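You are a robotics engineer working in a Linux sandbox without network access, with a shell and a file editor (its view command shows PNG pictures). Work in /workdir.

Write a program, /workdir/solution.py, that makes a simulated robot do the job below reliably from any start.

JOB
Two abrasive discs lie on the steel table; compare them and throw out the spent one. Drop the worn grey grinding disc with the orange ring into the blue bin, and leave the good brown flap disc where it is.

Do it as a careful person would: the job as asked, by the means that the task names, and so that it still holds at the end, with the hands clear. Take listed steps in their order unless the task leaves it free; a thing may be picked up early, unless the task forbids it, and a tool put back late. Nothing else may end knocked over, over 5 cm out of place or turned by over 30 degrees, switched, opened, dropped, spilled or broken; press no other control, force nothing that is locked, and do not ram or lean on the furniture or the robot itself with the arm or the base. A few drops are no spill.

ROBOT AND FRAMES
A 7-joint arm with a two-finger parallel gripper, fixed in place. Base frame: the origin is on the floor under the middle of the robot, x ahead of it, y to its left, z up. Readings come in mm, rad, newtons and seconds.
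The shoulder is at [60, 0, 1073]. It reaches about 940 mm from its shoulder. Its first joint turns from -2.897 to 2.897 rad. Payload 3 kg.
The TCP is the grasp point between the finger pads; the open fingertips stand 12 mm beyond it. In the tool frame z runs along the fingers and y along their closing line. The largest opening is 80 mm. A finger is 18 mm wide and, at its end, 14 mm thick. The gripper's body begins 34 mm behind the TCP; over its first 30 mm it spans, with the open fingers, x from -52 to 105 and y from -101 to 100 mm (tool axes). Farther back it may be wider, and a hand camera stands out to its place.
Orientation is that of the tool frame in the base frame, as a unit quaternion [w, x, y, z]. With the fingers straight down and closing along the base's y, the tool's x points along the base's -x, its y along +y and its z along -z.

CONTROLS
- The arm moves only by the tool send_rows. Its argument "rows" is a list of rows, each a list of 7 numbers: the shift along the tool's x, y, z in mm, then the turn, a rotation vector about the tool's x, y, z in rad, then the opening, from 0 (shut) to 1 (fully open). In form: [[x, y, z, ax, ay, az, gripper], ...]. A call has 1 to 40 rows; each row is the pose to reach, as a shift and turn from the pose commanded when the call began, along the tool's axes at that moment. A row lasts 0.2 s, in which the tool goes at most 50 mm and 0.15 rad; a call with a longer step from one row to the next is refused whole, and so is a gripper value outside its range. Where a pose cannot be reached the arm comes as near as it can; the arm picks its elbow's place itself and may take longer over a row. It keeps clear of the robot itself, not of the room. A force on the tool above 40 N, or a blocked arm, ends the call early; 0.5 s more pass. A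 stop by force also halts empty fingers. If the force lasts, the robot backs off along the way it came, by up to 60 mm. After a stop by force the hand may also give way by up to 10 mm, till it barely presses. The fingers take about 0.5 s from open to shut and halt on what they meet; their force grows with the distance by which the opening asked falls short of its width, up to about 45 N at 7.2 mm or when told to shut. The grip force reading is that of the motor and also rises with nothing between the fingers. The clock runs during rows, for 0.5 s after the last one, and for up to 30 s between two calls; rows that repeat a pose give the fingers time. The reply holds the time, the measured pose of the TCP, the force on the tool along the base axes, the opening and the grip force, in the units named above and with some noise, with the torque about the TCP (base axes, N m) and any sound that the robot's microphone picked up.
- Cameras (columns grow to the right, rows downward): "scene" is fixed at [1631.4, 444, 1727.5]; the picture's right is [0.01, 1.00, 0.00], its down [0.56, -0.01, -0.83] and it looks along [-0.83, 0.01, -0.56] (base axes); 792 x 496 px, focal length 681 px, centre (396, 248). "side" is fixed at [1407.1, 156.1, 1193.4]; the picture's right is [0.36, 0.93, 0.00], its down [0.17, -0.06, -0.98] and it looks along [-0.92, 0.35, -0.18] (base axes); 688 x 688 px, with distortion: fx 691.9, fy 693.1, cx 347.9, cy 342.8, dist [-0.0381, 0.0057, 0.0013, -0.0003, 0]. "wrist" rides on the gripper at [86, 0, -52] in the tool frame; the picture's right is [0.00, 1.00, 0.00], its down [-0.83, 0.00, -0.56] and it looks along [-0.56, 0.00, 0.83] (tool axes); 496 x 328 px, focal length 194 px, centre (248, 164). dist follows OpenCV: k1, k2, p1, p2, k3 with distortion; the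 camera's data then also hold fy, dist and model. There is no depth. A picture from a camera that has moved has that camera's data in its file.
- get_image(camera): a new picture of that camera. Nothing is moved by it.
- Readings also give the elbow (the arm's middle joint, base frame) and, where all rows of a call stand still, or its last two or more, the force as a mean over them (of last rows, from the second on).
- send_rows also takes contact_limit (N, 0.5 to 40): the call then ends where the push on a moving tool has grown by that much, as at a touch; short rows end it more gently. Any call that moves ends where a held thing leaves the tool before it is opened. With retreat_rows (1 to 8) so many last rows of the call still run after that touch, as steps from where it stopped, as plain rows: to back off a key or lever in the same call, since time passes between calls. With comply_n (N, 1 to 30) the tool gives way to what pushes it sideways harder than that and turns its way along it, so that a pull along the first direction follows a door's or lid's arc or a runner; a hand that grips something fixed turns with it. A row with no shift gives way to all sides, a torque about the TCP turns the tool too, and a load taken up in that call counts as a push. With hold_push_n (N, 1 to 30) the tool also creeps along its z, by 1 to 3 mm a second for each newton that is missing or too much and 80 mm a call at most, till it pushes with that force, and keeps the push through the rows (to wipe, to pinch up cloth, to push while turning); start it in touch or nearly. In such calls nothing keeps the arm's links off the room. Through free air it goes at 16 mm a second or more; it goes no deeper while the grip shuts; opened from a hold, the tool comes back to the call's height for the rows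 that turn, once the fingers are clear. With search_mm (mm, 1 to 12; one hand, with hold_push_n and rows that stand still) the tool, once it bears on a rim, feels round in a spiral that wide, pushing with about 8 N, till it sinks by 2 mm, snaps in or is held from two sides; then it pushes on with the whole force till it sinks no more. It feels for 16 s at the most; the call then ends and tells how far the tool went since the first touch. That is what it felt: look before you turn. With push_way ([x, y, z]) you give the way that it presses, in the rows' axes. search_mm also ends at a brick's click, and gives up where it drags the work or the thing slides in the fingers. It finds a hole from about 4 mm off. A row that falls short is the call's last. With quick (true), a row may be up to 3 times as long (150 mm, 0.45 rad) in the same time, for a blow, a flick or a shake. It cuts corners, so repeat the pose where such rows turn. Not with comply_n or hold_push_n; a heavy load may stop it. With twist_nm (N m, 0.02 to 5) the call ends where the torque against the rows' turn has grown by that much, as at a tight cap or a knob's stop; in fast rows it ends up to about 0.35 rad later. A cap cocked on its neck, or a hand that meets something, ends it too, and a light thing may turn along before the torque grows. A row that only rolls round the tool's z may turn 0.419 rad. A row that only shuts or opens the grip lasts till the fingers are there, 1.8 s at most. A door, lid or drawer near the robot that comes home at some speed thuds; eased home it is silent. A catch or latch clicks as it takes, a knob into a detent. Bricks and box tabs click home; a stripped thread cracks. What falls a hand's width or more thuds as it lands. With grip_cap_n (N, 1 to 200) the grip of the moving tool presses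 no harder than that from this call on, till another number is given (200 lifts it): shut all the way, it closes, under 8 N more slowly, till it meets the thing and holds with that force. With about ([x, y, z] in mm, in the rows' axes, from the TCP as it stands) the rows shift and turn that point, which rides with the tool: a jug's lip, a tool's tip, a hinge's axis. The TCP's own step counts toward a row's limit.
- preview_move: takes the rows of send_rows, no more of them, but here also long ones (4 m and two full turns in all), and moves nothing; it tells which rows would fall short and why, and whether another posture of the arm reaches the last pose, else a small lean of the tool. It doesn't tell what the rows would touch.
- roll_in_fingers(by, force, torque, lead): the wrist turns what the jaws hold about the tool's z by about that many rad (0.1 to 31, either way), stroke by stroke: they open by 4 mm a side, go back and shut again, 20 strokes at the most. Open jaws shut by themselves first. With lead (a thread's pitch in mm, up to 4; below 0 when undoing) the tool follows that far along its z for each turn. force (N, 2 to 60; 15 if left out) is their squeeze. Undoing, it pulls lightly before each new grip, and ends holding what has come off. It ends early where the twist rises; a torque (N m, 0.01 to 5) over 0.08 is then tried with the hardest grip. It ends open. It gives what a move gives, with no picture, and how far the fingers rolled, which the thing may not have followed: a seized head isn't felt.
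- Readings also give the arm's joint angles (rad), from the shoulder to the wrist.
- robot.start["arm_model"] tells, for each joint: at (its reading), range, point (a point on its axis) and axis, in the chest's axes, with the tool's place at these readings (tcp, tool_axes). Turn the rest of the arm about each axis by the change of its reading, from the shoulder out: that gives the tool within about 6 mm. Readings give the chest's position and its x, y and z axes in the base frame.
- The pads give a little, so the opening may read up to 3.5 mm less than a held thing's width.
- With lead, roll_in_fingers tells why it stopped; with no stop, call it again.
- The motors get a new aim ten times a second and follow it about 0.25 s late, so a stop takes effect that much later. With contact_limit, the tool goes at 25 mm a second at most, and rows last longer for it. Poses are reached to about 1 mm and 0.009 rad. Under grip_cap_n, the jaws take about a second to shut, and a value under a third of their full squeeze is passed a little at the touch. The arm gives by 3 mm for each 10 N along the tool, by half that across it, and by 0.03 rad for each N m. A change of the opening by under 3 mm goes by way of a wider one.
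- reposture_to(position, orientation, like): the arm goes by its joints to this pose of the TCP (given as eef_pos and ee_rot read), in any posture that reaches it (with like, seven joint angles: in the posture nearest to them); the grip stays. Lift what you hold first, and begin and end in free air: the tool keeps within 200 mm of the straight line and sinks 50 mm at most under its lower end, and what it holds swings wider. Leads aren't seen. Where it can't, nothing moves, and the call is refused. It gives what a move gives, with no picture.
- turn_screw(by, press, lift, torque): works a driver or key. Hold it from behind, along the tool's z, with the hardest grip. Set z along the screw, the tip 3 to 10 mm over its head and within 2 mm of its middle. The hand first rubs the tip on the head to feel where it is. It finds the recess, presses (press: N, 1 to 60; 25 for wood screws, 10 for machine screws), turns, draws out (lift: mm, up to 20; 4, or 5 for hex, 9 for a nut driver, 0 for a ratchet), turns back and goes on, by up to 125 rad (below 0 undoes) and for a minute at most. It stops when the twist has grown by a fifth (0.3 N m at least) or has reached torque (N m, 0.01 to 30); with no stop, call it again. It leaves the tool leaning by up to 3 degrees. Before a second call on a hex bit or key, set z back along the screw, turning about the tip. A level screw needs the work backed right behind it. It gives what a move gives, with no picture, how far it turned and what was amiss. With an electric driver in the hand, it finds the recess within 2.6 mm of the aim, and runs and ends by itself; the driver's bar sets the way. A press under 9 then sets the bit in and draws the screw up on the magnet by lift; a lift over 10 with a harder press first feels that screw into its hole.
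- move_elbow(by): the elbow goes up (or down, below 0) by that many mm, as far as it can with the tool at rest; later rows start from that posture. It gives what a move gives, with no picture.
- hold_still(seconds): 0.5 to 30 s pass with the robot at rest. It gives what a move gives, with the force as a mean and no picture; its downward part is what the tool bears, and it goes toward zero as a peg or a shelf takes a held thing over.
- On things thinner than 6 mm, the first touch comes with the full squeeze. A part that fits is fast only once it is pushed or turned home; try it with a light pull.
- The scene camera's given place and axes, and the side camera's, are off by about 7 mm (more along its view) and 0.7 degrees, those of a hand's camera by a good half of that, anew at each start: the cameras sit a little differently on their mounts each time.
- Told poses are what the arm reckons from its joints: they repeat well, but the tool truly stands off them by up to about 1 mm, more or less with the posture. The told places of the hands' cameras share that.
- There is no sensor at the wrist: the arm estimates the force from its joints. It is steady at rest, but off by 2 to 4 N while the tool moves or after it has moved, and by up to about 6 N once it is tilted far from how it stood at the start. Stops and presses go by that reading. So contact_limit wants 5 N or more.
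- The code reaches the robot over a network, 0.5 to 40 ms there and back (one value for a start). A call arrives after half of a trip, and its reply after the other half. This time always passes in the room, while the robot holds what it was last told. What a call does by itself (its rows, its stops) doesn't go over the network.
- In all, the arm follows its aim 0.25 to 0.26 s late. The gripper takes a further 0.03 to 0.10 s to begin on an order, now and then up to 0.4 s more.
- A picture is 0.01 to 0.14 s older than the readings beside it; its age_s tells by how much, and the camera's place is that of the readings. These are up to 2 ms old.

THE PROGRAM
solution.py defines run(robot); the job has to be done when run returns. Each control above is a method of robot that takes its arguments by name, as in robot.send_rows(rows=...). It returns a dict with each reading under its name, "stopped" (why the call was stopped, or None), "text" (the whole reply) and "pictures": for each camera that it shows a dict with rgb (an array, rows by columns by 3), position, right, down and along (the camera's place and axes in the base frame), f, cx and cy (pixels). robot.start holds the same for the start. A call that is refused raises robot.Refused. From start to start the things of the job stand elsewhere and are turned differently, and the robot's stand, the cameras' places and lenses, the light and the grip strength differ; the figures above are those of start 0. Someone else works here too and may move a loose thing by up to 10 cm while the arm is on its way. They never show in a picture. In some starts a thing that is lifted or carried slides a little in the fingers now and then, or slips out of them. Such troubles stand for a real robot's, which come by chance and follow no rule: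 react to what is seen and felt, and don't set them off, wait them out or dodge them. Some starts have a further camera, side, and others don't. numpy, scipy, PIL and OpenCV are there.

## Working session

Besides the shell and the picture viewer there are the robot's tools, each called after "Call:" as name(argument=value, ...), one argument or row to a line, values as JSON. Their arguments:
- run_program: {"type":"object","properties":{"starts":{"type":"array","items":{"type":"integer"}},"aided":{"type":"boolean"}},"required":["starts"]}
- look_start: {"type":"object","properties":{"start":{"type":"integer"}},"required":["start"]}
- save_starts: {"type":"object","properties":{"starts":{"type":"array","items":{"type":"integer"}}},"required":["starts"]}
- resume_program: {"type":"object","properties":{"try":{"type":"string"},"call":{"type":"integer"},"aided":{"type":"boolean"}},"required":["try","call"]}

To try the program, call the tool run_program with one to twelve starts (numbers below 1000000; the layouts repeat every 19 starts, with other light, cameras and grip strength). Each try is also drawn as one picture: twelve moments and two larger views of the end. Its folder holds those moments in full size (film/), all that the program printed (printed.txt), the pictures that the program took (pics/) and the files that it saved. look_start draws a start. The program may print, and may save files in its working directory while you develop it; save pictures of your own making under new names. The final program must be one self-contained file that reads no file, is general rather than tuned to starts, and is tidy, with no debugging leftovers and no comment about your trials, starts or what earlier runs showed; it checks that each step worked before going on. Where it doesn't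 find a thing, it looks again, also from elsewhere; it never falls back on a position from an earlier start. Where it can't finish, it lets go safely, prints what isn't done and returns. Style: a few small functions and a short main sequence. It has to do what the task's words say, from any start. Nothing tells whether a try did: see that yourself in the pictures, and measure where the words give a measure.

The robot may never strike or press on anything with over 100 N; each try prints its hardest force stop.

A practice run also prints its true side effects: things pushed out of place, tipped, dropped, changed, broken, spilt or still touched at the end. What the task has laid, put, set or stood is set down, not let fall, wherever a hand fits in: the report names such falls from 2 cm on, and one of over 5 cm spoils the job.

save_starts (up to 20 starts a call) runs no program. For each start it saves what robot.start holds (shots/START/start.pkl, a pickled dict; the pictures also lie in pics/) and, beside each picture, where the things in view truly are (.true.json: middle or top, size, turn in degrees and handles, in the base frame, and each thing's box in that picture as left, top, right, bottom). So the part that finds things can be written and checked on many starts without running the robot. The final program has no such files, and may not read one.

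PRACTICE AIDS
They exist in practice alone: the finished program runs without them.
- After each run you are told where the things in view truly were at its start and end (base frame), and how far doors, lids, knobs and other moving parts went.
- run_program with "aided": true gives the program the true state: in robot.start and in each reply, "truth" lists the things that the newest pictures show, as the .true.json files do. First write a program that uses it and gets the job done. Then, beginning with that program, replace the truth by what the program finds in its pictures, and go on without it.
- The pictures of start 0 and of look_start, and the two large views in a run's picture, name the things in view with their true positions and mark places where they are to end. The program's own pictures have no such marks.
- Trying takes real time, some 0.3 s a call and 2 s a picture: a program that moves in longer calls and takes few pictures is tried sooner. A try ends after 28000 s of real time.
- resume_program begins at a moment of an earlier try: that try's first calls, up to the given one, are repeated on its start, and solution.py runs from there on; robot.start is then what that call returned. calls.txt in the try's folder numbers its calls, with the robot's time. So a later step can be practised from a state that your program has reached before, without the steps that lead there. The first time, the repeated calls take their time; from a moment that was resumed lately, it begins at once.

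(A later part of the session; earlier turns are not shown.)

```bash
cd /workdir; cat -n dev/main.py
```

```text
     1	"""Throw the worn grinding disc (grey, with an orange ring) into the blue bin.
     2	
     3	The disc is wider than the gripper opens. It is therefore slid under the fingertips until it
     4	overhangs the table's edge, pinched from the side, swung upright and let go low inside the bin.
     5	Lengths are in mm and angles in rad, in the base frame.
     6	"""
     7	from collections import namedtuple
     8	
     9	import cv2
    10	import numpy as np
    11	from numpy.linalg import norm
    12	from scipy.optimize import least_squares
    13	from scipy.spatial import ConvexHull
    14	from scipy.spatial.distance import cdist
    15	from scipy.spatial.transform import Rotation
    16	
    17	UP = np.array([0.0, 0.0, 1.0])
    18	SHOULDER = np.array([60.0, 0.0, 1073.0])
    19	WRIST_REACH, WRIST_BACK, WRIST_OFFSET = 700.0, 207.0, 88.0
    20	FINGERTIP = 12.0
    21	HAND = np.array([[x, y, -34.0] for x in np.linspace(-52, 105, 9) for y in np.linspace(-101, 101, 9)])
    22	
    23	TABLE_Z = 800.0
    24	DISC_R, DISC_H, RING_R, RING_H = 61.5, 9.5, 41.5, 7.0
    25	BIN_RIM, BIN_FOOT, BIN_H = np.array([232.0, 147.0]), np.array([222.0, 136.0]), 125.0
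    26	OFFCUTS_H = 22.0
    27	
    28	INSET = 25.0  # how far inside the table's edge the disc's middle lies for the pinch
    29	GRIP = 45.0  # from the TCP to the middle of the pinched disc
    30	CARRY_Z = TABLE_Z + BIN_H + GRIP + DISC_R + 20
    31	
    32	Bin = namedtuple("Bin", "centre angle")
    33	Edge = namedtuple("Edge", "inward along point extent")
    34	
    35	
    36	class Setback(Exception):
    37	    """A step did not work out."""
    38	
    39	
    40	# ---------------------------------------------------------------- geometry
    41	
    42	def unit(angle):
    43	    return np.stack([np.cos(angle), np.sin(angle), np.zeros_like(angle)], -1)
    44	
    45	
    46	def azimuth(vector):
    47	    return np.arctan2(vector[1], vector[0])
    48	
    49	
    50	def outward(point):
    51	    return unit(azimuth(point - SHOULDER))
    52	
    53	
    54	def radius(point):
    55	    return norm((point - SHOULDER)[:2])
    56	
    57	
    58	def at_height(point, z):
    59	    return np.array([point[0], point[1], z])
    60	
    61	
    62	def grid(centre, span, step):
    63	    axis = np.arange(-span, span + step, step)
    64	    x, y = np.meshgrid(axis, axis)
    65	    return centre + np.stack([x, y, 0 * x], -1)
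    66	
    67	
    68	def tool_frame(z, x):
    69	    """Tool axes with the fingers along z and the hand camera on the side of x."""
    70	    z = z / norm(z)
    71	    y = np.cross(z, x) / norm(np.cross(z, x))
    72	    return np.column_stack([np.cross(y, z), y, z])
    73	
    74	
    75	def in_reach(pos, z):
    76	    z = z / norm(z)
    77	    wrist = pos - WRIST_BACK * z - WRIST_OFFSET * tool_frame(z, outward(pos))[:, 0]
    78	    return norm(wrist - SHOULDER) < WRIST_REACH
    79	
    80	
    81	def hand_down(pos, heading):
    82	    """Fingers down, camera looking along heading, leaning outward as far as the reach demands."""
    83	    leans = (slope * outward(pos) - UP for slope in np.arange(0, 0.8, 0.04))
    84	    z = next((z for z in leans if in_reach(pos, z)), 0.8 * outward(pos) - UP)
    85	    return tool_frame(z, -heading)
    86	
    87	
    88	def spin(pos, heading):
    89	    """About where the last joint stands with the fingers down and the camera looking along heading."""
    90	    return (azimuth(pos - SHOULDER) - azimuth(heading) + 3.9) % (2 * np.pi) - 3.9
    91	
    92	
    93	def bin_distance(box, points):
    94	    """Level distance of points from the bin's rim, negative inside."""
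    95	    axes = unit(np.array([box.angle, box.angle + np.pi / 2]))
    96	    beyond = abs((points - box.centre) @ axes.T) - BIN_RIM / 2
    97	    return norm(np.maximum(beyond, 0), axis=-1) + np.minimum(beyond.max(-1), 0)
    98	
    99	
   100	# ---------------------------------------------------------------- vision
   101	
   102	def project(pic, points):
   103	    offset = points - pic["position"]
   104	    depth = np.maximum(offset @ pic["along"], 1.0)
   105	    x, y = offset @ pic["right"] / depth, offset @ pic["down"] / depth
   106	    k1, k2, p1, p2, k3 = pic.get("dist", np.zeros(5))
   107	    r2 = np.minimum(x * x + y * y, 3)
   108	    gain = 1 + r2 * (k1 + r2 * (k2 + r2 * k3))
   109	    u = x * gain + 2 * p1 * x * y + p2 * (r2 + 2 * x * x)
   110	    v = y * gain + 2 * p2 * x * y + p1 * (r2 + 2 * y * y)
   111	    return np.stack([pic["cx"] + pic["f"] * u, pic["cy"] + pic.get("fy", pic["f"]) * v], -1)
   112	
   113	
   114	def sample(pic, image, points):
   115	    """Values of image where a 2-D array of points shows in pic; NaN out of view."""
   116	    pixels = np.clip(project(pic, points), -9, 9999).astype(np.float32)
   117	    return cv2.remap(image, pixels, None, cv2.INTER_LINEAR, borderValue=np.nan)
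   118	
   119	
   120	def channels(pic):
   121	    return cv2.split(cv2.GaussianBlur(pic["rgb"].astype(np.float32), (0, 0), 0.7))
   122	
   123	
   124	def blueness(pic):
   125	    """Blue against red, with the picture's colour cast taken out."""
   126	    red, _, blue = channels(pic)
   127	    value = (blue - red) / (blue + red + 20)
   128	    return value - np.median(value)
   129	
   130	
   131	def best_ring(pic, near, span, step):
   132	    """The place that looks most like an orange ring with grey on both sides, and its contrast."""
   133	    red, green, blue = channels(pic)
   134	    points = grid(near, span + DISC_R, step)
   135	    orange = sample(pic, (green - blue) / (red + green + blue + 20), points)
   136	    orange = cv2.GaussianBlur(orange, (0, 0), 2 / step)
   137	
   138	    def spoke(length, angle):
   139	        dx, dy, _ = unit(angle) * length / step
   140	        return cv2.warpAffine(orange, np.float32([[1, 0, -dx], [0, 1, -dy]]), orange.shape, borderValue=np.nan)
   141	
   142	    contrast = [spoke(RING_R, a) - np.maximum(spoke(RING_R - 10, a), spoke(RING_R + 10, a))
   143	                for a in np.arange(24) * np.pi / 12]
   144	    score = np.sort(np.nan_to_num(contrast), axis=0)[6:18].mean(0)
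   145	    best = np.unravel_index(score.argmax(), score.shape)
   146	    return points[best], score[best]
   147	
   148	
   149	def find_disc(pic, near, span, base=TABLE_Z):
   150	    """Middle of the worn disc lying at height base within span of near, or None."""
   151	    rough, _ = best_ring(pic, at_height(near, base + RING_H), span, 3.0)
   152	    centre, contrast = best_ring(pic, rough, 5, 0.5)
   153	    return centre if contrast > 0.025 else None
   154	
   155	
   156	def find_edge(pic, disc):
   157	    """The table's edge before the disc: the innermost long step from dark to light."""
   158	    light = np.where(blueness(pic) > 0.13, np.nan, np.log(sum(channels(pic)) + 20))
   159	    origin = at_height(disc, TABLE_Z)
   160	    depths, sides = np.arange(-380.0, 40.0), np.arange(-240.0, 241.0, 8)
   161	
   162	    def steps(angle):
   163	        points = origin + depths[:, None, None] * unit(angle) + sides[:, None] * unit(angle + np.pi / 2)
   164	        band = np.where(np.hypot(depths[:, None], sides) < DISC_R + 5, np.nan, sample(pic, light, points))
   165	        step = band[4:] - band[:-4]
   166	        return np.nan_to_num(step), np.maximum(np.isfinite(step).sum(1), len(sides) / 2)
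   167	
   168	    def strength(step, seen):
   169	        return np.clip(step, -0.1, 0.6).sum(1) / seen
   170	
   171	    angles = azimuth(disc - SHOULDER) + np.radians(np.arange(-60, 60, 0.4))
   172	    angle = max(angles, key=lambda a: strength(*steps(a)).max())
   173	    step, seen = steps(angle)
   174	    lines = np.nonzero((step > 0.12).sum(1) > 0.55 * seen)[0]
   175	    if not len(lines):
   176	        raise Setback("the table's edge is not in sight")
   177	    line = max(lines[lines > lines[-1] - 7], key=lambda i: step[i].sum())
   178	    ends = np.percentile(sides[step[line] > 0.12], [3, 97])
   179	    return Edge(unit(angle), unit(angle + np.pi / 2), origin + depths[line + 2] * unit(angle), ends)
   180	
   181	
   182	def beyond_hull(points, corners):
   183	    sides = ConvexHull(corners).equations
   184	    return (points @ sides[:, :2].T + sides[:, 2]).max(1)
   185	
   186	
   187	def blue_outline(pic):
   188	    """Outermost pixels of the largest blue thing, without those on the picture's border."""
   189	    blue = blueness(pic)
   190	    core = cv2.morphologyEx(np.uint8(blue > 0.3), cv2.MORPH_OPEN, np.ones((3, 3))) > 0
   191	    if core.sum() < 300:
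   192	        return np.empty((0, 2))
   193	    groups = cv2.connectedComponents(cv2.dilate(np.uint8(core), np.ones((25, 25))))[1]
   194	    core &= groups == np.bincount(groups[core]).argmax()
   195	    parts = cv2.connectedComponents(cv2.morphologyEx(np.uint8(blue > 0.13), cv2.MORPH_OPEN, np.ones((3, 3))))[1]
   196	    mask = np.uint8(np.isin(parts, parts[core]))
   197	    outline = np.vstack(cv2.findContours(mask, cv2.RETR_EXTERNAL, cv2.CHAIN_APPROX_NONE)[0])[:, 0]
   198	    inside = ((outline > 1) & (outline < np.array(mask.shape[::-1]) - 2)).all(1)
   199	    return outline[inside & (beyond_hull(outline, outline) > -2)]
   200	
   201	
   202	def find_bin(pic):
   203	    """Place and direction of the bin, by fitting its shape to the blue outline, or None."""
   204	    outline = blue_outline(pic)
   205	    if len(outline) < 60:
   206	        return None
   207	    u, v = ((outline.min(0) + outline.max(0)) / 2 - (pic["cx"], pic["cy"])) / pic["f"]
   208	    ray = pic["along"] + u * pic["right"] + v * pic["down"]
   209	    if ray[2] > -0.1:
   210	        return None
   211	    depth = (TABLE_Z + BIN_H / 2 - pic["position"][2]) / ray[2]
   212	    guess = at_height(pic["position"] + depth * ray, TABLE_Z)
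   213	    signs = np.array([[1, 1], [1, -1], [-1, -1], [-1, 1]]) / 2
   214	
   215	    def misfit(p):
   216	        axes = unit(np.array([p[2], p[2] + np.pi / 2]))
   217	        corners = np.vstack([signs * BIN_RIM @ axes + BIN_H * UP, signs * BIN_FOOT @ axes])
   218	        return beyond_hull(outline, project(pic, guess + at_height(p, 0) + corners)) * depth / pic["f"]
   219	
   220	    fits = (least_squares(misfit, [0, 0, angle], loss="soft_l1", f_scale=1.5, x_scale=[1, 1, 0.01],
   221	                          bounds=([-150, -150, -9], [150, 150, 9])) for angle in np.arange(6) * np.pi / 6)
   222	    fit = min(fits, key=lambda f: f.cost)
   223	    pinned_down = np.linalg.svd(fit.jac * [1, 1, 0.01], compute_uv=False)[-1] > 1
   224	    if np.median(abs(fit.fun)) > 3.5 or not pinned_down:
   225	        return None
   226	    return Bin(guess + at_height(fit.x, 0), fit.x[2])
   227	
   228	
   229	def find_clutter(pic, disc, edge):
   230	    """Points of the table near the disc that hold something brown or yellow, like the flap disc."""
   231	    points = grid(at_height(disc, TABLE_Z + 5), 330, 6.0)
   232	    warm = np.nan_to_num(sample(pic, blueness(pic), points)) < -0.2
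   233	    warm = cv2.morphologyEx(np.uint8(warm), cv2.MORPH_OPEN, np.ones((2, 2))) > 0
   234	    return points[warm & ((points - edge.point) @ edge.inward > 10) & (norm(points - disc, axis=-1) > DISC_R)]
   235	
   236	
   237	# ---------------------------------------------------------------- the arm
   238	
   239	class Arm:
   240	    """Keeps the latest readings and turns poses in the base frame into calls."""
   241	
   242	    def __init__(self, robot):
   243	        self.robot = robot
   244	        self.opening = 1.0
   245	        self.camera_shift = np.zeros(3)
   246	        self.read(robot.start)
   247	
   248	    def read(self, reply):
   249	        self.pos = np.array(reply["eef_pos"])
   250	        self.rot = Rotation.from_quat(np.roll(reply["ee_rot"], -1)).as_matrix()
   251	        self.width = reply["grip_width"]
   252	        return reply["stopped"]
   253	
   254	    def holds_disc(self):
   255	        return self.opening == 0 and 3 < self.width < 2 * DISC_H
   256	
   257	    def picture(self, camera="wrist"):
   258	        pic = dict(self.robot.get_image(camera=camera)["pictures"][camera])
   259	        if camera == "wrist":
   260	            pic["position"] = pic["position"] + self.rot @ self.camera_shift
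   261	        return pic
   262	
   263	    def path(self, poses, step):
   264	        """Closely spaced poses on straight lines through the given ones."""
   265	        path = [(self.pos, self.rot)]
   266	        for to_pos, to_rot in poses:
   267	            pos, rot = path[-1]
   268	            turn = Rotation.from_matrix(to_rot @ rot.T).as_rotvec()
   269	            count = int(max(norm(to_pos - pos) / step, norm(turn) / 0.09)) + 1
   270	            path += [(pos + f * (to_pos - pos), Rotation.from_rotvec(f * turn).as_matrix() @ rot)
   271	                     for f in np.arange(1, count + 1) / count]
   272	        return path[1:] + path[-1:]
   273	
   274	    def follow(self, poses, step, **options):
   275	        """Go through the poses; return why the arm stopped short, or None."""
   276	        path, held = self.path(poses, step), self.holds_disc()
   277	        for first in range(0, len(path), 30):
   278	            part = path[first:first + 30]
   279	            rows = [[*self.rot.T @ (pos - self.pos), *Rotation.from_matrix(self.rot.T @ rot).as_rotvec(), self.opening]
   280	                    for pos, rot in part]
   281	            stopped = self.read(self.robot.send_rows(rows=np.array(rows).tolist(), **options))
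   282	            if held and not self.holds_disc():
   283	                raise Setback("the disc slipped out of the fingers")
   284	            if stopped or norm(self.pos - part[-1][0]) > 10:
   285	                return stopped or "out of reach"
   286	        return None
   287	
   288	    def move(self, *poses, step=28, **options):
   289	        stopped = self.follow(poses, step, **options)
   290	        if stopped:
   291	            raise Setback(f"a move fell short: {stopped}")
   292	
   293	    def feel(self, pos):
   294	        """Go slowly toward pos, but no farther than a light touch."""
   295	        self.follow([(pos, self.rot)], 4, contact_limit=6)
   296	
   297	    def hover(self, pos, heading):
   298	        """Go to pos with the fingers down, turning the way round that the last joint allows."""
   299	        middle = (self.pos + pos) / 2
   300	        halfway = (spin(self.pos, -self.rot[:, 0]) + spin(pos, heading)) / 2
   301	        self.move((middle, hand_down(middle, unit(azimuth(middle - SHOULDER) - halfway))),
   302	                  (pos, hand_down(pos, heading)))
   303	
   304	    def reposture(self, pos, rot, like):
   305	        orientation = np.roll(Rotation.from_matrix(rot).as_quat(), 1)
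   306	        stopped = self.read(self.robot.reposture_to(
   307	            position=pos.tolist(), orientation=orientation.tolist(), like=np.array(like).tolist()))
< truncated 23 characters >ed or norm(self.pos - pos) > 10:
   309	            raise Setback("the arm did not reach its new posture")
   310	
   311	    def set_grip(self, opening, rows=3):
   312	        ramp = np.linspace(self.width / 80, opening, rows + 1)[1:].clip(0, 1)
   313	        self.opening = opening
   314	        self.read(self.robot.send_rows(rows=[[0, 0, 0, 0, 0, 0, float(g)] for g in [*ramp, opening, opening]]))
   315	
   316	
   317	# ---------------------------------------------------------------- looking around
   318	
   319	def overview(arm, direction):
   320	    """A picture from high up on the robot's side of the table, taken in the ordinary posture."""
   321	    pos = at_height(SHOULDER + 480 * unit(direction), TABLE_Z + 330)
   322	    arm.reposture(pos, hand_down(pos, unit(direction)), [direction, -0.2, 0, 2.1, 0, 1.3, 0])
   323	    return arm.picture()
   324	
   325	
   326	def view_bin(arm, box):
   327	    """Look into the bin from above, again if it is not where it was; return the picture and the bin."""
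   328	    for _ in range(4):
   329	        across = unit(box.angle + np.pi / 2)
   330	        across *= np.copysign(1, across @ outward(box.centre))
   331	        pos = at_height(box.centre - 40 * across, CARRY_Z + 20)
   332	        arm.hover(pos - max(radius(pos) - 745, 0) * outward(pos), across)
   333	        pic = arm.picture()
   334	        seen = find_bin(pic)
   335	        if seen and norm(seen.centre - box.centre) < 40:
   336	            return pic, seen
   337	        box = seen or find_bin(arm.picture("scene")) or box._replace(centre=box.centre - 80 * across)
   338	    raise Setback("the bin is not in sight")
   339	
   340	
   341	def disc_in_bin(pic, box):
   342	    found = (find_disc(pic, box.centre, 70, TABLE_Z + height) for height in (OFFCUTS_H, 4))
   343	    return any(disc is not None and bin_distance(box, disc) < -30 for disc in found)
   344	
   345	
   346	def survey(arm):
   347	    """Find the worn disc and the bin; return disc, edge and bin, or None once the disc is in the bin."""
   348	    fixed = [arm.picture(camera) for camera in arm.robot.start["pictures"] if camera != "wrist"]
   349	    box = next(filter(None, map(find_bin, fixed)), None)
   350	    hints = (find_disc(pic, SHOULDER, 1100) for pic in fixed)
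   351	    directions = [azimuth(hint - SHOULDER) for hint in hints if hint is not None][:1]
   352	    ahead = azimuth((box.centre if box else arm.pos) - SHOULDER)
   353	    for direction in directions + [np.clip(ahead + turn, -2, 2) for turn in (0, 0.6, -0.6, 1.2, -1.2)]:
   354	        pic = overview(arm, direction)
   355	        box, disc = find_bin(pic) or box, find_disc(pic, SHOULDER, 1100)
   356	        if box and disc is not None and bin_distance(box, disc) > 30:
   357	            return disc, find_edge(pic, disc), box
   358	        if box and direction == np.clip(ahead, -2, 2) and disc_in_bin(*view_bin(arm, box)):
   359	            return None
   360	    raise Setback("the worn disc is not in sight" if box else "the bin is not in sight")
   361	
   362	
   363	# ---------------------------------------------------------------- sliding the disc to the edge
   364	
   365	def shortfall(value, wanted):
   366	    return max(wanted - value, 0)
   367	
   368	
   369	def pinch_side(point, edge):
   370	    """+1 where the point lies to the left of the arm's shortest way to the edge, else -1."""
   371	    return np.copysign(1, (point - SHOULDER) @ edge.along)
   372	
   373	
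   374	def spot_cost(spot, edge, box):
   375	    """How awkward it is to pinch and lift a disc that overhangs the edge at this spot."""
   376	    side = pinch_side(spot, edge)
   377	    swept = [spot + a * edge.inward + b * side * edge.along for a in range(-120, 161, 20) for b in range(-105, 66, 17)]
   378	    return (4 * shortfall(bin_distance(box, np.array(swept)).min(), 35) + 3 * shortfall(770, radius(spot))
   379	            + 0.4 * shortfall(abs((spot - SHOULDER) @ edge.along), 160))
   380	
   381	
   382	def densify(route):
   383	    return np.vstack([np.linspace(a, b, 12) for a, b in zip(route, route[1:])])
   384	
   385	
   386	def plan_route(disc, edge, box, clutter):
   387	    """A way for the disc's middle to a good spot at the edge, clear of the bin and the other things."""
   388	    def cost(route):
   389	        points = densify(route)
   390	        gaps = np.minimum(bin_distance(box, points), cdist(points, clutter).min(1, initial=999)) - DISC_R
   391	        crowding = shortfall(gaps.min(), min(gaps[0], 20)) + np.maximum(40 - gaps, 0).mean() / 10
   392	        return 0.15 * norm(np.diff(route, axis=0), axis=1).sum() + 10 * crowding + spot_cost(route[-1], edge, box)
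   393	
   394	    foot = at_height(edge.point + INSET * edge.inward, disc[2])
   395	    shifts = [s for s in range(-200, 201, 10) if s == 0 or edge.extent[0] + 50 < s < edge.extent[1] - 50]
   396	    return min((np.array([disc, disc + early * s * edge.along, foot + s * edge.along])
   397	                for s in shifts for early in (0, 1)), key=cost)
   398	
   399	
   400	def plan_press(route, edge, box):
   401	    """Where on the disc to press, and with which tool axes, so that the hand clears bin and table."""
   402	    def cost(press):
   403	        offset, heading = press
   404	        pos = at_height(route[0] + offset, TABLE_Z + DISC_H + FINGERTIP)
   405	        rot = hand_down(pos, heading)
   406	        if not -3.35 < spin(pos, heading) < 1.75:
   407	            return np.inf
   408	        hand = HAND @ rot.T
   409	        gap = bin_distance(box, densify(route)[:, None] + offset + hand).min()
   410	        return (10 * shortfall(gap, 25) + 10 * shortfall(pos[2] + hand[:, 2].min(), TABLE_Z + 35)
   411	                + 500 * (not in_reach(pos, rot[:, 2])) + 100 * norm(rot[:2, 2])
   412	                + 1.5 * norm(offset) + 10 * norm(heading - edge.inward))
   413	
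   414	    ways = unit(azimuth(edge.inward) + np.arange(24) * np.pi / 12)
   415	    offsets = [np.zeros(3)] + [length * way for length in (20, 40) for way in ways[::3]]
   416	    return min(((offset, heading) for offset in offsets for heading in ways), key=cost)
   417	
   418	
   419	def drag(arm, route, offset, heading):
   420	    """Press the fingertips on the disc and draw it along the route."""
   421	    press = at_height(route[0] + offset, TABLE_Z + DISC_H + FINGERTIP)
   422	    arm.opening = 0.1
   423	    arm.hover(press + 130 * UP - max(radius(press) - 770, 0) * 0.3 * outward(press), heading)
   424	    arm.move((press + 95 * UP, hand_down(press + 30 * UP, heading)))
   425	    arm.feel(press - 5 * UP)
   426	    under = find_disc(arm.picture(), route[0], 30)
   427	    if abs(arm.pos[2] - press[2]) < 8 and under is not None and norm(under - route[0]) < 15:
   428	        # Pressed off its middle the disc trails behind the fingers, so these go no farther than the spot.
   429	        short = shortfall(offset @ (route[-1] - route[0]) * -1, 0) / max(norm(route[-1] - route[0]), 1)
   430	        legs = route[1:] - route[0]
   431	        legs[-1] *= max(1 - short / max(norm(legs[-1]), 1), 0)
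   432	        arm.move(*[(arm.pos + leg, arm.rot) for leg in legs], step=7,
   433	                 hold_push_n=10, push_way=(-arm.rot[2]).tolist())
   434	    arm.move((arm.pos + 15 * UP, arm.rot), step=8)
   435	    arm.opening = 1.0
   436	    arm.move((arm.pos + 115 * UP - max(radius(arm.pos) - 770, 0) * 0.3 * outward(arm.pos), arm.rot))
   437	
   438	
   439	def slide_to_edge(arm, disc, edge, box):
   440	    """Slide the disc until it overhangs the edge at a good spot; return disc, edge and bin."""
   441	    for _ in range(6):
   442	        pos = at_height(edge.point + INSET * edge.inward, TABLE_Z + 200)
   443	        arm.hover(pos - max(radius(pos) - 770, 0) * outward(pos), edge.inward)
   444	        pic = arm.picture()
   445	        disc = find_disc(pic, disc, 300)
   446	        if disc is None:
   447	            raise Setback("the worn disc is no longer in sight")
   448	        before, edge, box = edge, find_edge(pic, disc), find_bin(pic) or box
   449	        if abs((edge.point - before.point) @ edge.inward) > 20:
   450	            raise Setback("two views disagree about the table's edge")
   451	        route = plan_route(disc, edge, box, find_clutter(pic, disc, edge))
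   452	        miss = route[-1] - disc
   453	        if abs(miss @ edge.inward) < 6 and abs(miss @ edge.along) < 35:
   454	            return (*check_camera(arm, pic, disc, edge), box)
   455	        drag(arm, route, *plan_press(route, edge, box))
   456	        edge = edge._replace(point=edge.point + (miss @ edge.along) * edge.along)
   457	    raise Setback("the disc would not slide to the edge")
   458	
   459	
   460	def check_camera(arm, pic, disc, edge):
   461	    """See the disc again after a quarter turn, and put the difference down to the camera's mount."""
   462	    def effect(pic, rot):
   463	        ray = disc - pic["position"]
   464	        return rot - np.outer(ray / ray[2], rot[2])
   465	
   466	    first = effect(pic, arm.rot)
   467	    arm.hover(arm.pos, pinch_side(disc, edge) * edge.along)
   468	    pic = arm.picture()
   469	    again = find_disc(pic, disc, 30)
   470	    if again is None or norm(again - disc) > 22:
   471	        raise Setback("the disc has moved")
   472	    shift = np.linalg.pinv((first - effect(pic, arm.rot))[:2]) @ (again - disc)[:2]
   473	    arm.camera_shift += shift
   474	    return disc + first @ shift, edge._replace(point=edge.point + first @ shift)
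   475	
   476	
   477	# ---------------------------------------------------------------- picking up and dropping
   478	
   479	def pinch(arm, disc, edge):
   480	    """Take the overhanging rim with one finger above and one below."""
   481	    inward, side = edge.inward, pinch_side(disc, edge)
   482	    level = tool_frame(inward, -side * edge.along)
   483	    depth = max(GRIP, (disc - edge.point) @ inward + FINGERTIP + 5)
   484	    grasp = at_height(disc - depth * inward, TABLE_Z + DISC_H / 2)
   485	    ready = grasp - 70 * inward + 110 * UP
   486	    arm.move((at_height(ready, arm.pos[2]), arm.rot))
   487	    arm.reposture(ready, level, [azimuth(grasp - SHOULDER) + 0.4 * side, 0.6, -0.2 * side, 2.2, -2.4 * side, 1.3, 1.4 * side])
   488	    seen = find_disc(arm.picture(), disc, 40)
   489	    if seen is None or norm(seen - disc) > 25:
   490	        raise Setback("the disc has moved")
   491	    arm.opening = 0.55
   492	    arm.move((grasp - 45 * inward + 40 * UP, level), (grasp - 45 * inward, level))
   493	    arm.feel(grasp)
   494	    if norm(arm.pos - grasp) > 8:
   495	        raise Setback("the fingers met something on their way to the rim")
   496	    arm.set_grip(0)
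   497	    if not arm.holds_disc():
   498	        raise Setback("the fingers missed the disc")
   499	
   500	
   501	def swing_upright(arm, edge):
   502	    """Lift the disc and tip it till it hangs under the hand, keeping it over the table."""
   503	    start, camera_side = arm.pos, arm.rot[:, 0]
   504	    arm.move((start + 22 * UP, arm.rot), step=8)
   505	    stages = [(22, 45, 0.17), (45, 100, 0.52), (65, 160, 0.95)]
   506	    end = at_height(start + 80 * edge.inward, CARRY_Z)
   507	    arm.move(*[(start + inward * edge.inward + up * UP, tool_frame(edge.inward - np.tan(tip) * UP, camera_side))
   508	               for inward, up, tip in stages], (end, hand_down(end, -camera_side)), step=20)
   509	
   510	
   511	def drop_pose(box):
   512	    """Pose over the bin with the disc across it, leaning so that it will settle flat in the middle."""
   513	    out = outward(box.centre)
   514	    length, across = (way * np.copysign(1, way @ out) for way in unit(np.array([box.angle, box.angle + np.pi / 2])))
   515	    for slope in np.arange(0, 1, 0.04):
   516	        rot = tool_frame(max(slope * length @ out, 0.25) * length + slope * (across @ out) * across - UP, -across)
   517	        z = rot[:, 2]
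   518	        pos = at_height(box.centre + (50 - DISC_R * z @ length) * length - GRIP * z, CARRY_Z)
   519	        if in_reach(pos, z):
   520	            break
   521	    return pos, rot
   522	
   523	
   524	def lowest_height(pos, rot, box):
   525	    """TCP height at which the disc is just above the offcuts, or the hand just above the rim."""
   526	    hand = HAND @ rot.T
   527	    over_bin = hand[bin_distance(box, pos + hand) < 20]
   528	    hanging = -GRIP * rot[2, 2] + DISC_R * norm(rot[:2, 1])
   529	    return TABLE_Z + max(OFFCUTS_H + 4 + hanging, BIN_H + 6 - over_bin[:, 2].min())
   530	
   531	
   532	def release(arm):
   533	    arm.set_grip(1.0, rows=8)
   534	    arm.move((arm.pos + 45 * UP, arm.rot), step=6)
   535	    arm.move((at_height(arm.pos, CARRY_Z), arm.rot))
   536	
   537	
   538	def drop_into_bin(arm, box):
   539	    """Lower the disc into the bin and let it go; return the bin."""
   540	    for _ in range(4):
   541	        _, box = view_bin(arm, box)
   542	        pos, rot = drop_pose(box)
   543	        arm.move((pos, rot))
   544	        seen = find_bin(arm.picture())
   545	        if seen and norm(seen.centre - box.centre) > 25:
   546	            box = seen
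   547	            continue
   548	        low = lowest_height(pos, rot, box)
   549	        arm.feel(at_height(pos, low))
   550	        if arm.pos[2] < low + 30:
   551	            release(arm)
   552	            return box
   553	        arm.move((pos, rot))
   554	    raise Setback("the disc would not go down into the bin")
   555	
   556	
   557	def clear_away(arm, lay_down_at):
   558	    """Lay a held disc back on the table, open the fingers and draw the hand back and up."""
   559	    if arm.holds_disc() and arm.rot[2, 2] < -0.7:
   560	        pos = at_height(lay_down_at, CARRY_Z)
   561	        arm.hover(pos, -arm.rot[:, 0])
   562	        arm.feel(at_height(pos, TABLE_Z + GRIP + DISC_R - 10))
   563	    arm.set_grip(1.0)
   564	    back = arm.pos - 50 * arm.rot[:, 2]
   565	    arm.follow([(back, arm.rot), (at_height(back, max(back[2], TABLE_Z + 200)), arm.rot)], 15)
   566	
   567	
   568	def run(robot):
   569	    arm = Arm(robot)
   570	    for _ in range(6):
   571	        disc = arm.pos
   572	        try:
   573	            found = survey(arm)
   574	            if found is None:
   575	                print("The worn disc is in the bin.")
   576	                return
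   577	            disc, edge, box = slide_to_edge(arm, *found)
   578	            pinch(arm, disc, edge)
   579	            swing_upright(arm, edge)
   580	            box = drop_into_bin(arm, box)
   581	            if disc_in_bin(*view_bin(arm, box)):
   582	                print("The worn disc is in the bin.")
   583	                return
   584	        except (Setback, robot.Refused) as setback:
   585	            print(f"Starting over: {setback}.")
   586	            clear_away(arm, disc)
   587	    print("Not done: the worn disc was not seen in the bin.")
```

```bash
cd /workdir; cat dev/wrap.py; cat dev/mont.py; cat dev/common.py; ls runs; cat dev/t4.py
```

```text
# ======== DEV WRAPPER
import sys as _sys, time as _time
np.set_printoptions(precision=1,suppress=True,linewidth=200)
_LOG=open('log.txt','w')
def _log(*a):
    _LOG.write(' '.join(map(str,a))+'\n');_LOG.flush()
class _Spy:
    def __init__(s,r): s._r=r; s.start=r.start; s.Refused=r.Refused; s._last={}; s._n=0
    def __getattr__(s,n):
        f=getattr(s._r,n)
        def g(**kw):
            who='<'.join(_sys._getframe(i).f_code.co_name for i in (1,2,3))
            r=f(**kw); s._n+=1
            if 'eef_pos' in r:
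                _log(s._n,n,who,'t',r['time_s'],'p',r['eef_pos'],'F',r['force'],'w',r['grip_width'],'q',[round(x,2) for x in r['joint angles']],'STOP '+r['stopped'] if r['stopped'] else '')
                extra=[l for l in r['text'].split('\n') if l.split(':')[0] not in ('time_s','eef_pos','ee_rot','force','moment','grip_width','finger_force','joint angles','elbow','chest position','chest axes') and not l.startswith('joints allow')]
                if extra: _log('      TEXT',extra)
            else:
                _log(s._n,n,kw,who,[(t['name'][:4],t['centre'],t['yaw'],t['tilt']) for t in r.get('truth') or [] if t['name'][:4] in ('worn','offc','plyw','four')])
            return r
        return g
def _trace(name):
    f=globals()[name]
    def g(*a,**k):
        t=_time.process_time();r=f(*a,**k)
        _log('      ',name,'%.1fs'%(_time.process_time()-t),str(r if name!='find_clutter' else len(r)).replace('\n','').replace('array','').replace('np.float64','').replace('np.float32',''));return r
    globals()[name]=g
for _n in ('best_ring','find_edge','find_bin','find_clutter','plan_route','plan_press','check_camera','drop_pose','lowest_height','disc_in_bin'):
    if _n in globals(): _trace(_n)
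_run=run
def run(robot): _run(_Spy(robot))
import sys,glob,cv2,numpy as np,os
def mont(files,out,cols=4,w=496,h=328):
    ims=[]
    for f in files:
        im=cv2.imread(f); s=min(w/im.shape[1],h/im.shape[0]); im=cv2.resize(im,None,fx=s,fy=s,interpolation=cv2.INTER_AREA if s<1 else cv2.INTER_CUBIC)
        c=np.zeros((h,w,3),'u1'); c[:im.shape[0],:im.shape[1]]=im[:h,:w]
        cv2.putText(c,'/'.join(f.split('/')[-3::2]),(5,18),0,0.55,(0,255,0),2); ims.append(c)
    while len(ims)%cols: ims.append(ims[0]*0)
    cv2.imwrite(out,np.vstack([np.hstack(ims[i:i+cols]) for i in range(0,len(ims),cols)]))
if __name__=='__main__':
    mont(sys.argv[2:],'/tmp/m.png',int(sys.argv[1]))
import pickle,json,glob,numpy as np,cv2
def load(s): return pickle.load(open(f'/workdir/shots/{s}/start.pkl','rb'))
def truth(s):
    T={}
    for f in glob.glob(f'/workdir/shots/{s}/pics/*.true.json'):
        for t in json.load(open(f))['things']: T[t['name'][:4]]=t
    return T
def project(p,P):
    d=np.asarray(P,float)-p['position']
    z=d@p['along']; x=d@p['right']/z; y=d@p['down']/z
    if 'dist' in p:
        k1,k2,p1,p2,k3=p['dist']; r2=x*x+y*y; g=1+k1*r2+k2*r2**2+k3*r2**3
        x,y=x*g+2*p1*x*y+p2*(r2+2*x*x), y*g+p1*(r2+2*y*y)+2*p2*x*y
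    return np.stack([p['cx']+p['f']*x,p['cy']+p.get('fy',p['f'])*y],-1),z
def ortho(p,z,x0,x1,y0,y1,res):
    X,Y=np.meshgrid(np.arange(x0,x1,res),np.arange(y1,y0,-res))
    uv,d=project(p,np.stack([X,Y,0*X+z],-1)); uv[d<0]=-10
    return cv2.remap(p['rgb'],uv[...,0].astype('f4'),uv[...,1].astype('f4'),cv2.INTER_LINEAR)
def loadpic(f):
    p=json.load(open(f.replace('.png','.json')))
    p={k:(np.array(v) if isinstance(v,list) else v) for k,v in p.items()}
    p['rgb']=cv2.imread(f)[:,:,::-1].copy(); return p
002_start0
003_start0
004_start0
005_start0
import sys,time; sys.path.insert(0,'dev')
from common import *
import main as M
np.set_printoptions(precision=1,suppress=True,linewidth=200)
for s in range(19):
    st=load(s);T=truth(s);b=np.array(T['offc']['centre']);d=np.array(T['worn']['centre']);o=''
    for c,p in st['pictures'].items():
        r=M.find_bin(p); k=M.find_disc(p,M.SHOULDER,1100)
        o+=(f"{c} "+('None' if r is None else f"{(r[0]-b)[:2]} %.1f"%((np.degrees(r[1])-T['offc']['yaw'])%180-90))+' d '+('None' if k is None else str((k-d)[:2]))).ljust(45)+' | '
    print(s,o)
    p=st['pictures']['wrist'];k=M.find_disc(p,M.SHOULDER,1100)
    if k is not None:
        t0=time.time();e=M.find_edge(p,k);box=M.find_bin(p) or M.find_bin(st['pictures']['scene']);cl=M.find_clutter(p,k,e);t1=time.time();route=M.plan_route(k,e,box,cl);t2=time.time();off,h=M.plan_press(route,e,box)
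        print('     depth %.0f d %.0f ang %.1f'%((k-e.point)@e.inward,(e.point-M.SHOULDER)@e.inward,np.degrees(M.azimuth(e.inward))),e.extent,len(cl),'lat',(route-M.SHOULDER)@e.along,'r %.0f %.0f'%(M.radius(k),M.radius(route[-1])),off,'head %.0f'%np.degrees(M.azimuth(h)),'t %.1f %.1f %.1f'%(t1-t0,t2-t1,time.time()-t2))
```

Call:
run_program(
  starts=[0],
  aided=true,
)

```text
start 0: the program ran to its end; ended at 200 s after 122 calls; force stops 0; side effects: none; picture: runs/006_start0/film.png
truly, at the start (base frame, mm): worn grinding disc middle [354.0, 733.0, 805.0], turned 15.0 degrees; offcut bin middle [788.0, 335.0, 862.0], turned -107.0 degrees; four-and-a-half-inch coarse flap disc middle [716.0, 680.0, 803.0], turned -91.0 degrees
truly, at the end (base frame, mm): worn grinding disc middle [815.0, 322.0, 865.0], turned -105.0 degrees; offcut bin middle [788.0, 335.0, 862.0], turned -107.0 degrees; four-and-a-half-inch coarse flap disc middle [716.0, 680.0, 803.0], turned -91.0 degrees
truly, parts that move: drill spindle turns from 0 (shut) to 360 (open) degrees: -0 at the start, -0 to -0 on the way, -0 at the end; drill head rocker switch turns from -12 (shut) to 12 (open) degrees: -12 at the start, -12 to -12 on the way, -12 at the end; drill head speed dial turns from -45 (shut) to 45 (open) degrees: -45 at the start, -45 to -45 on the way, -45 at the end; pack one catch turns from 0 (shut) to 9 (open) degrees: -0 at the start, -0 to -0 on the way, -0 at the end
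Starting over: the worn disc is not in sight.
Starting over: the worn disc is not in sight.
Starting over: the worn disc is not in sight.
Starting over: the worn disc is not in sight.
Starting over: the worn disc is not in sight.
Not done: the worn disc was not seen in the bin.
```

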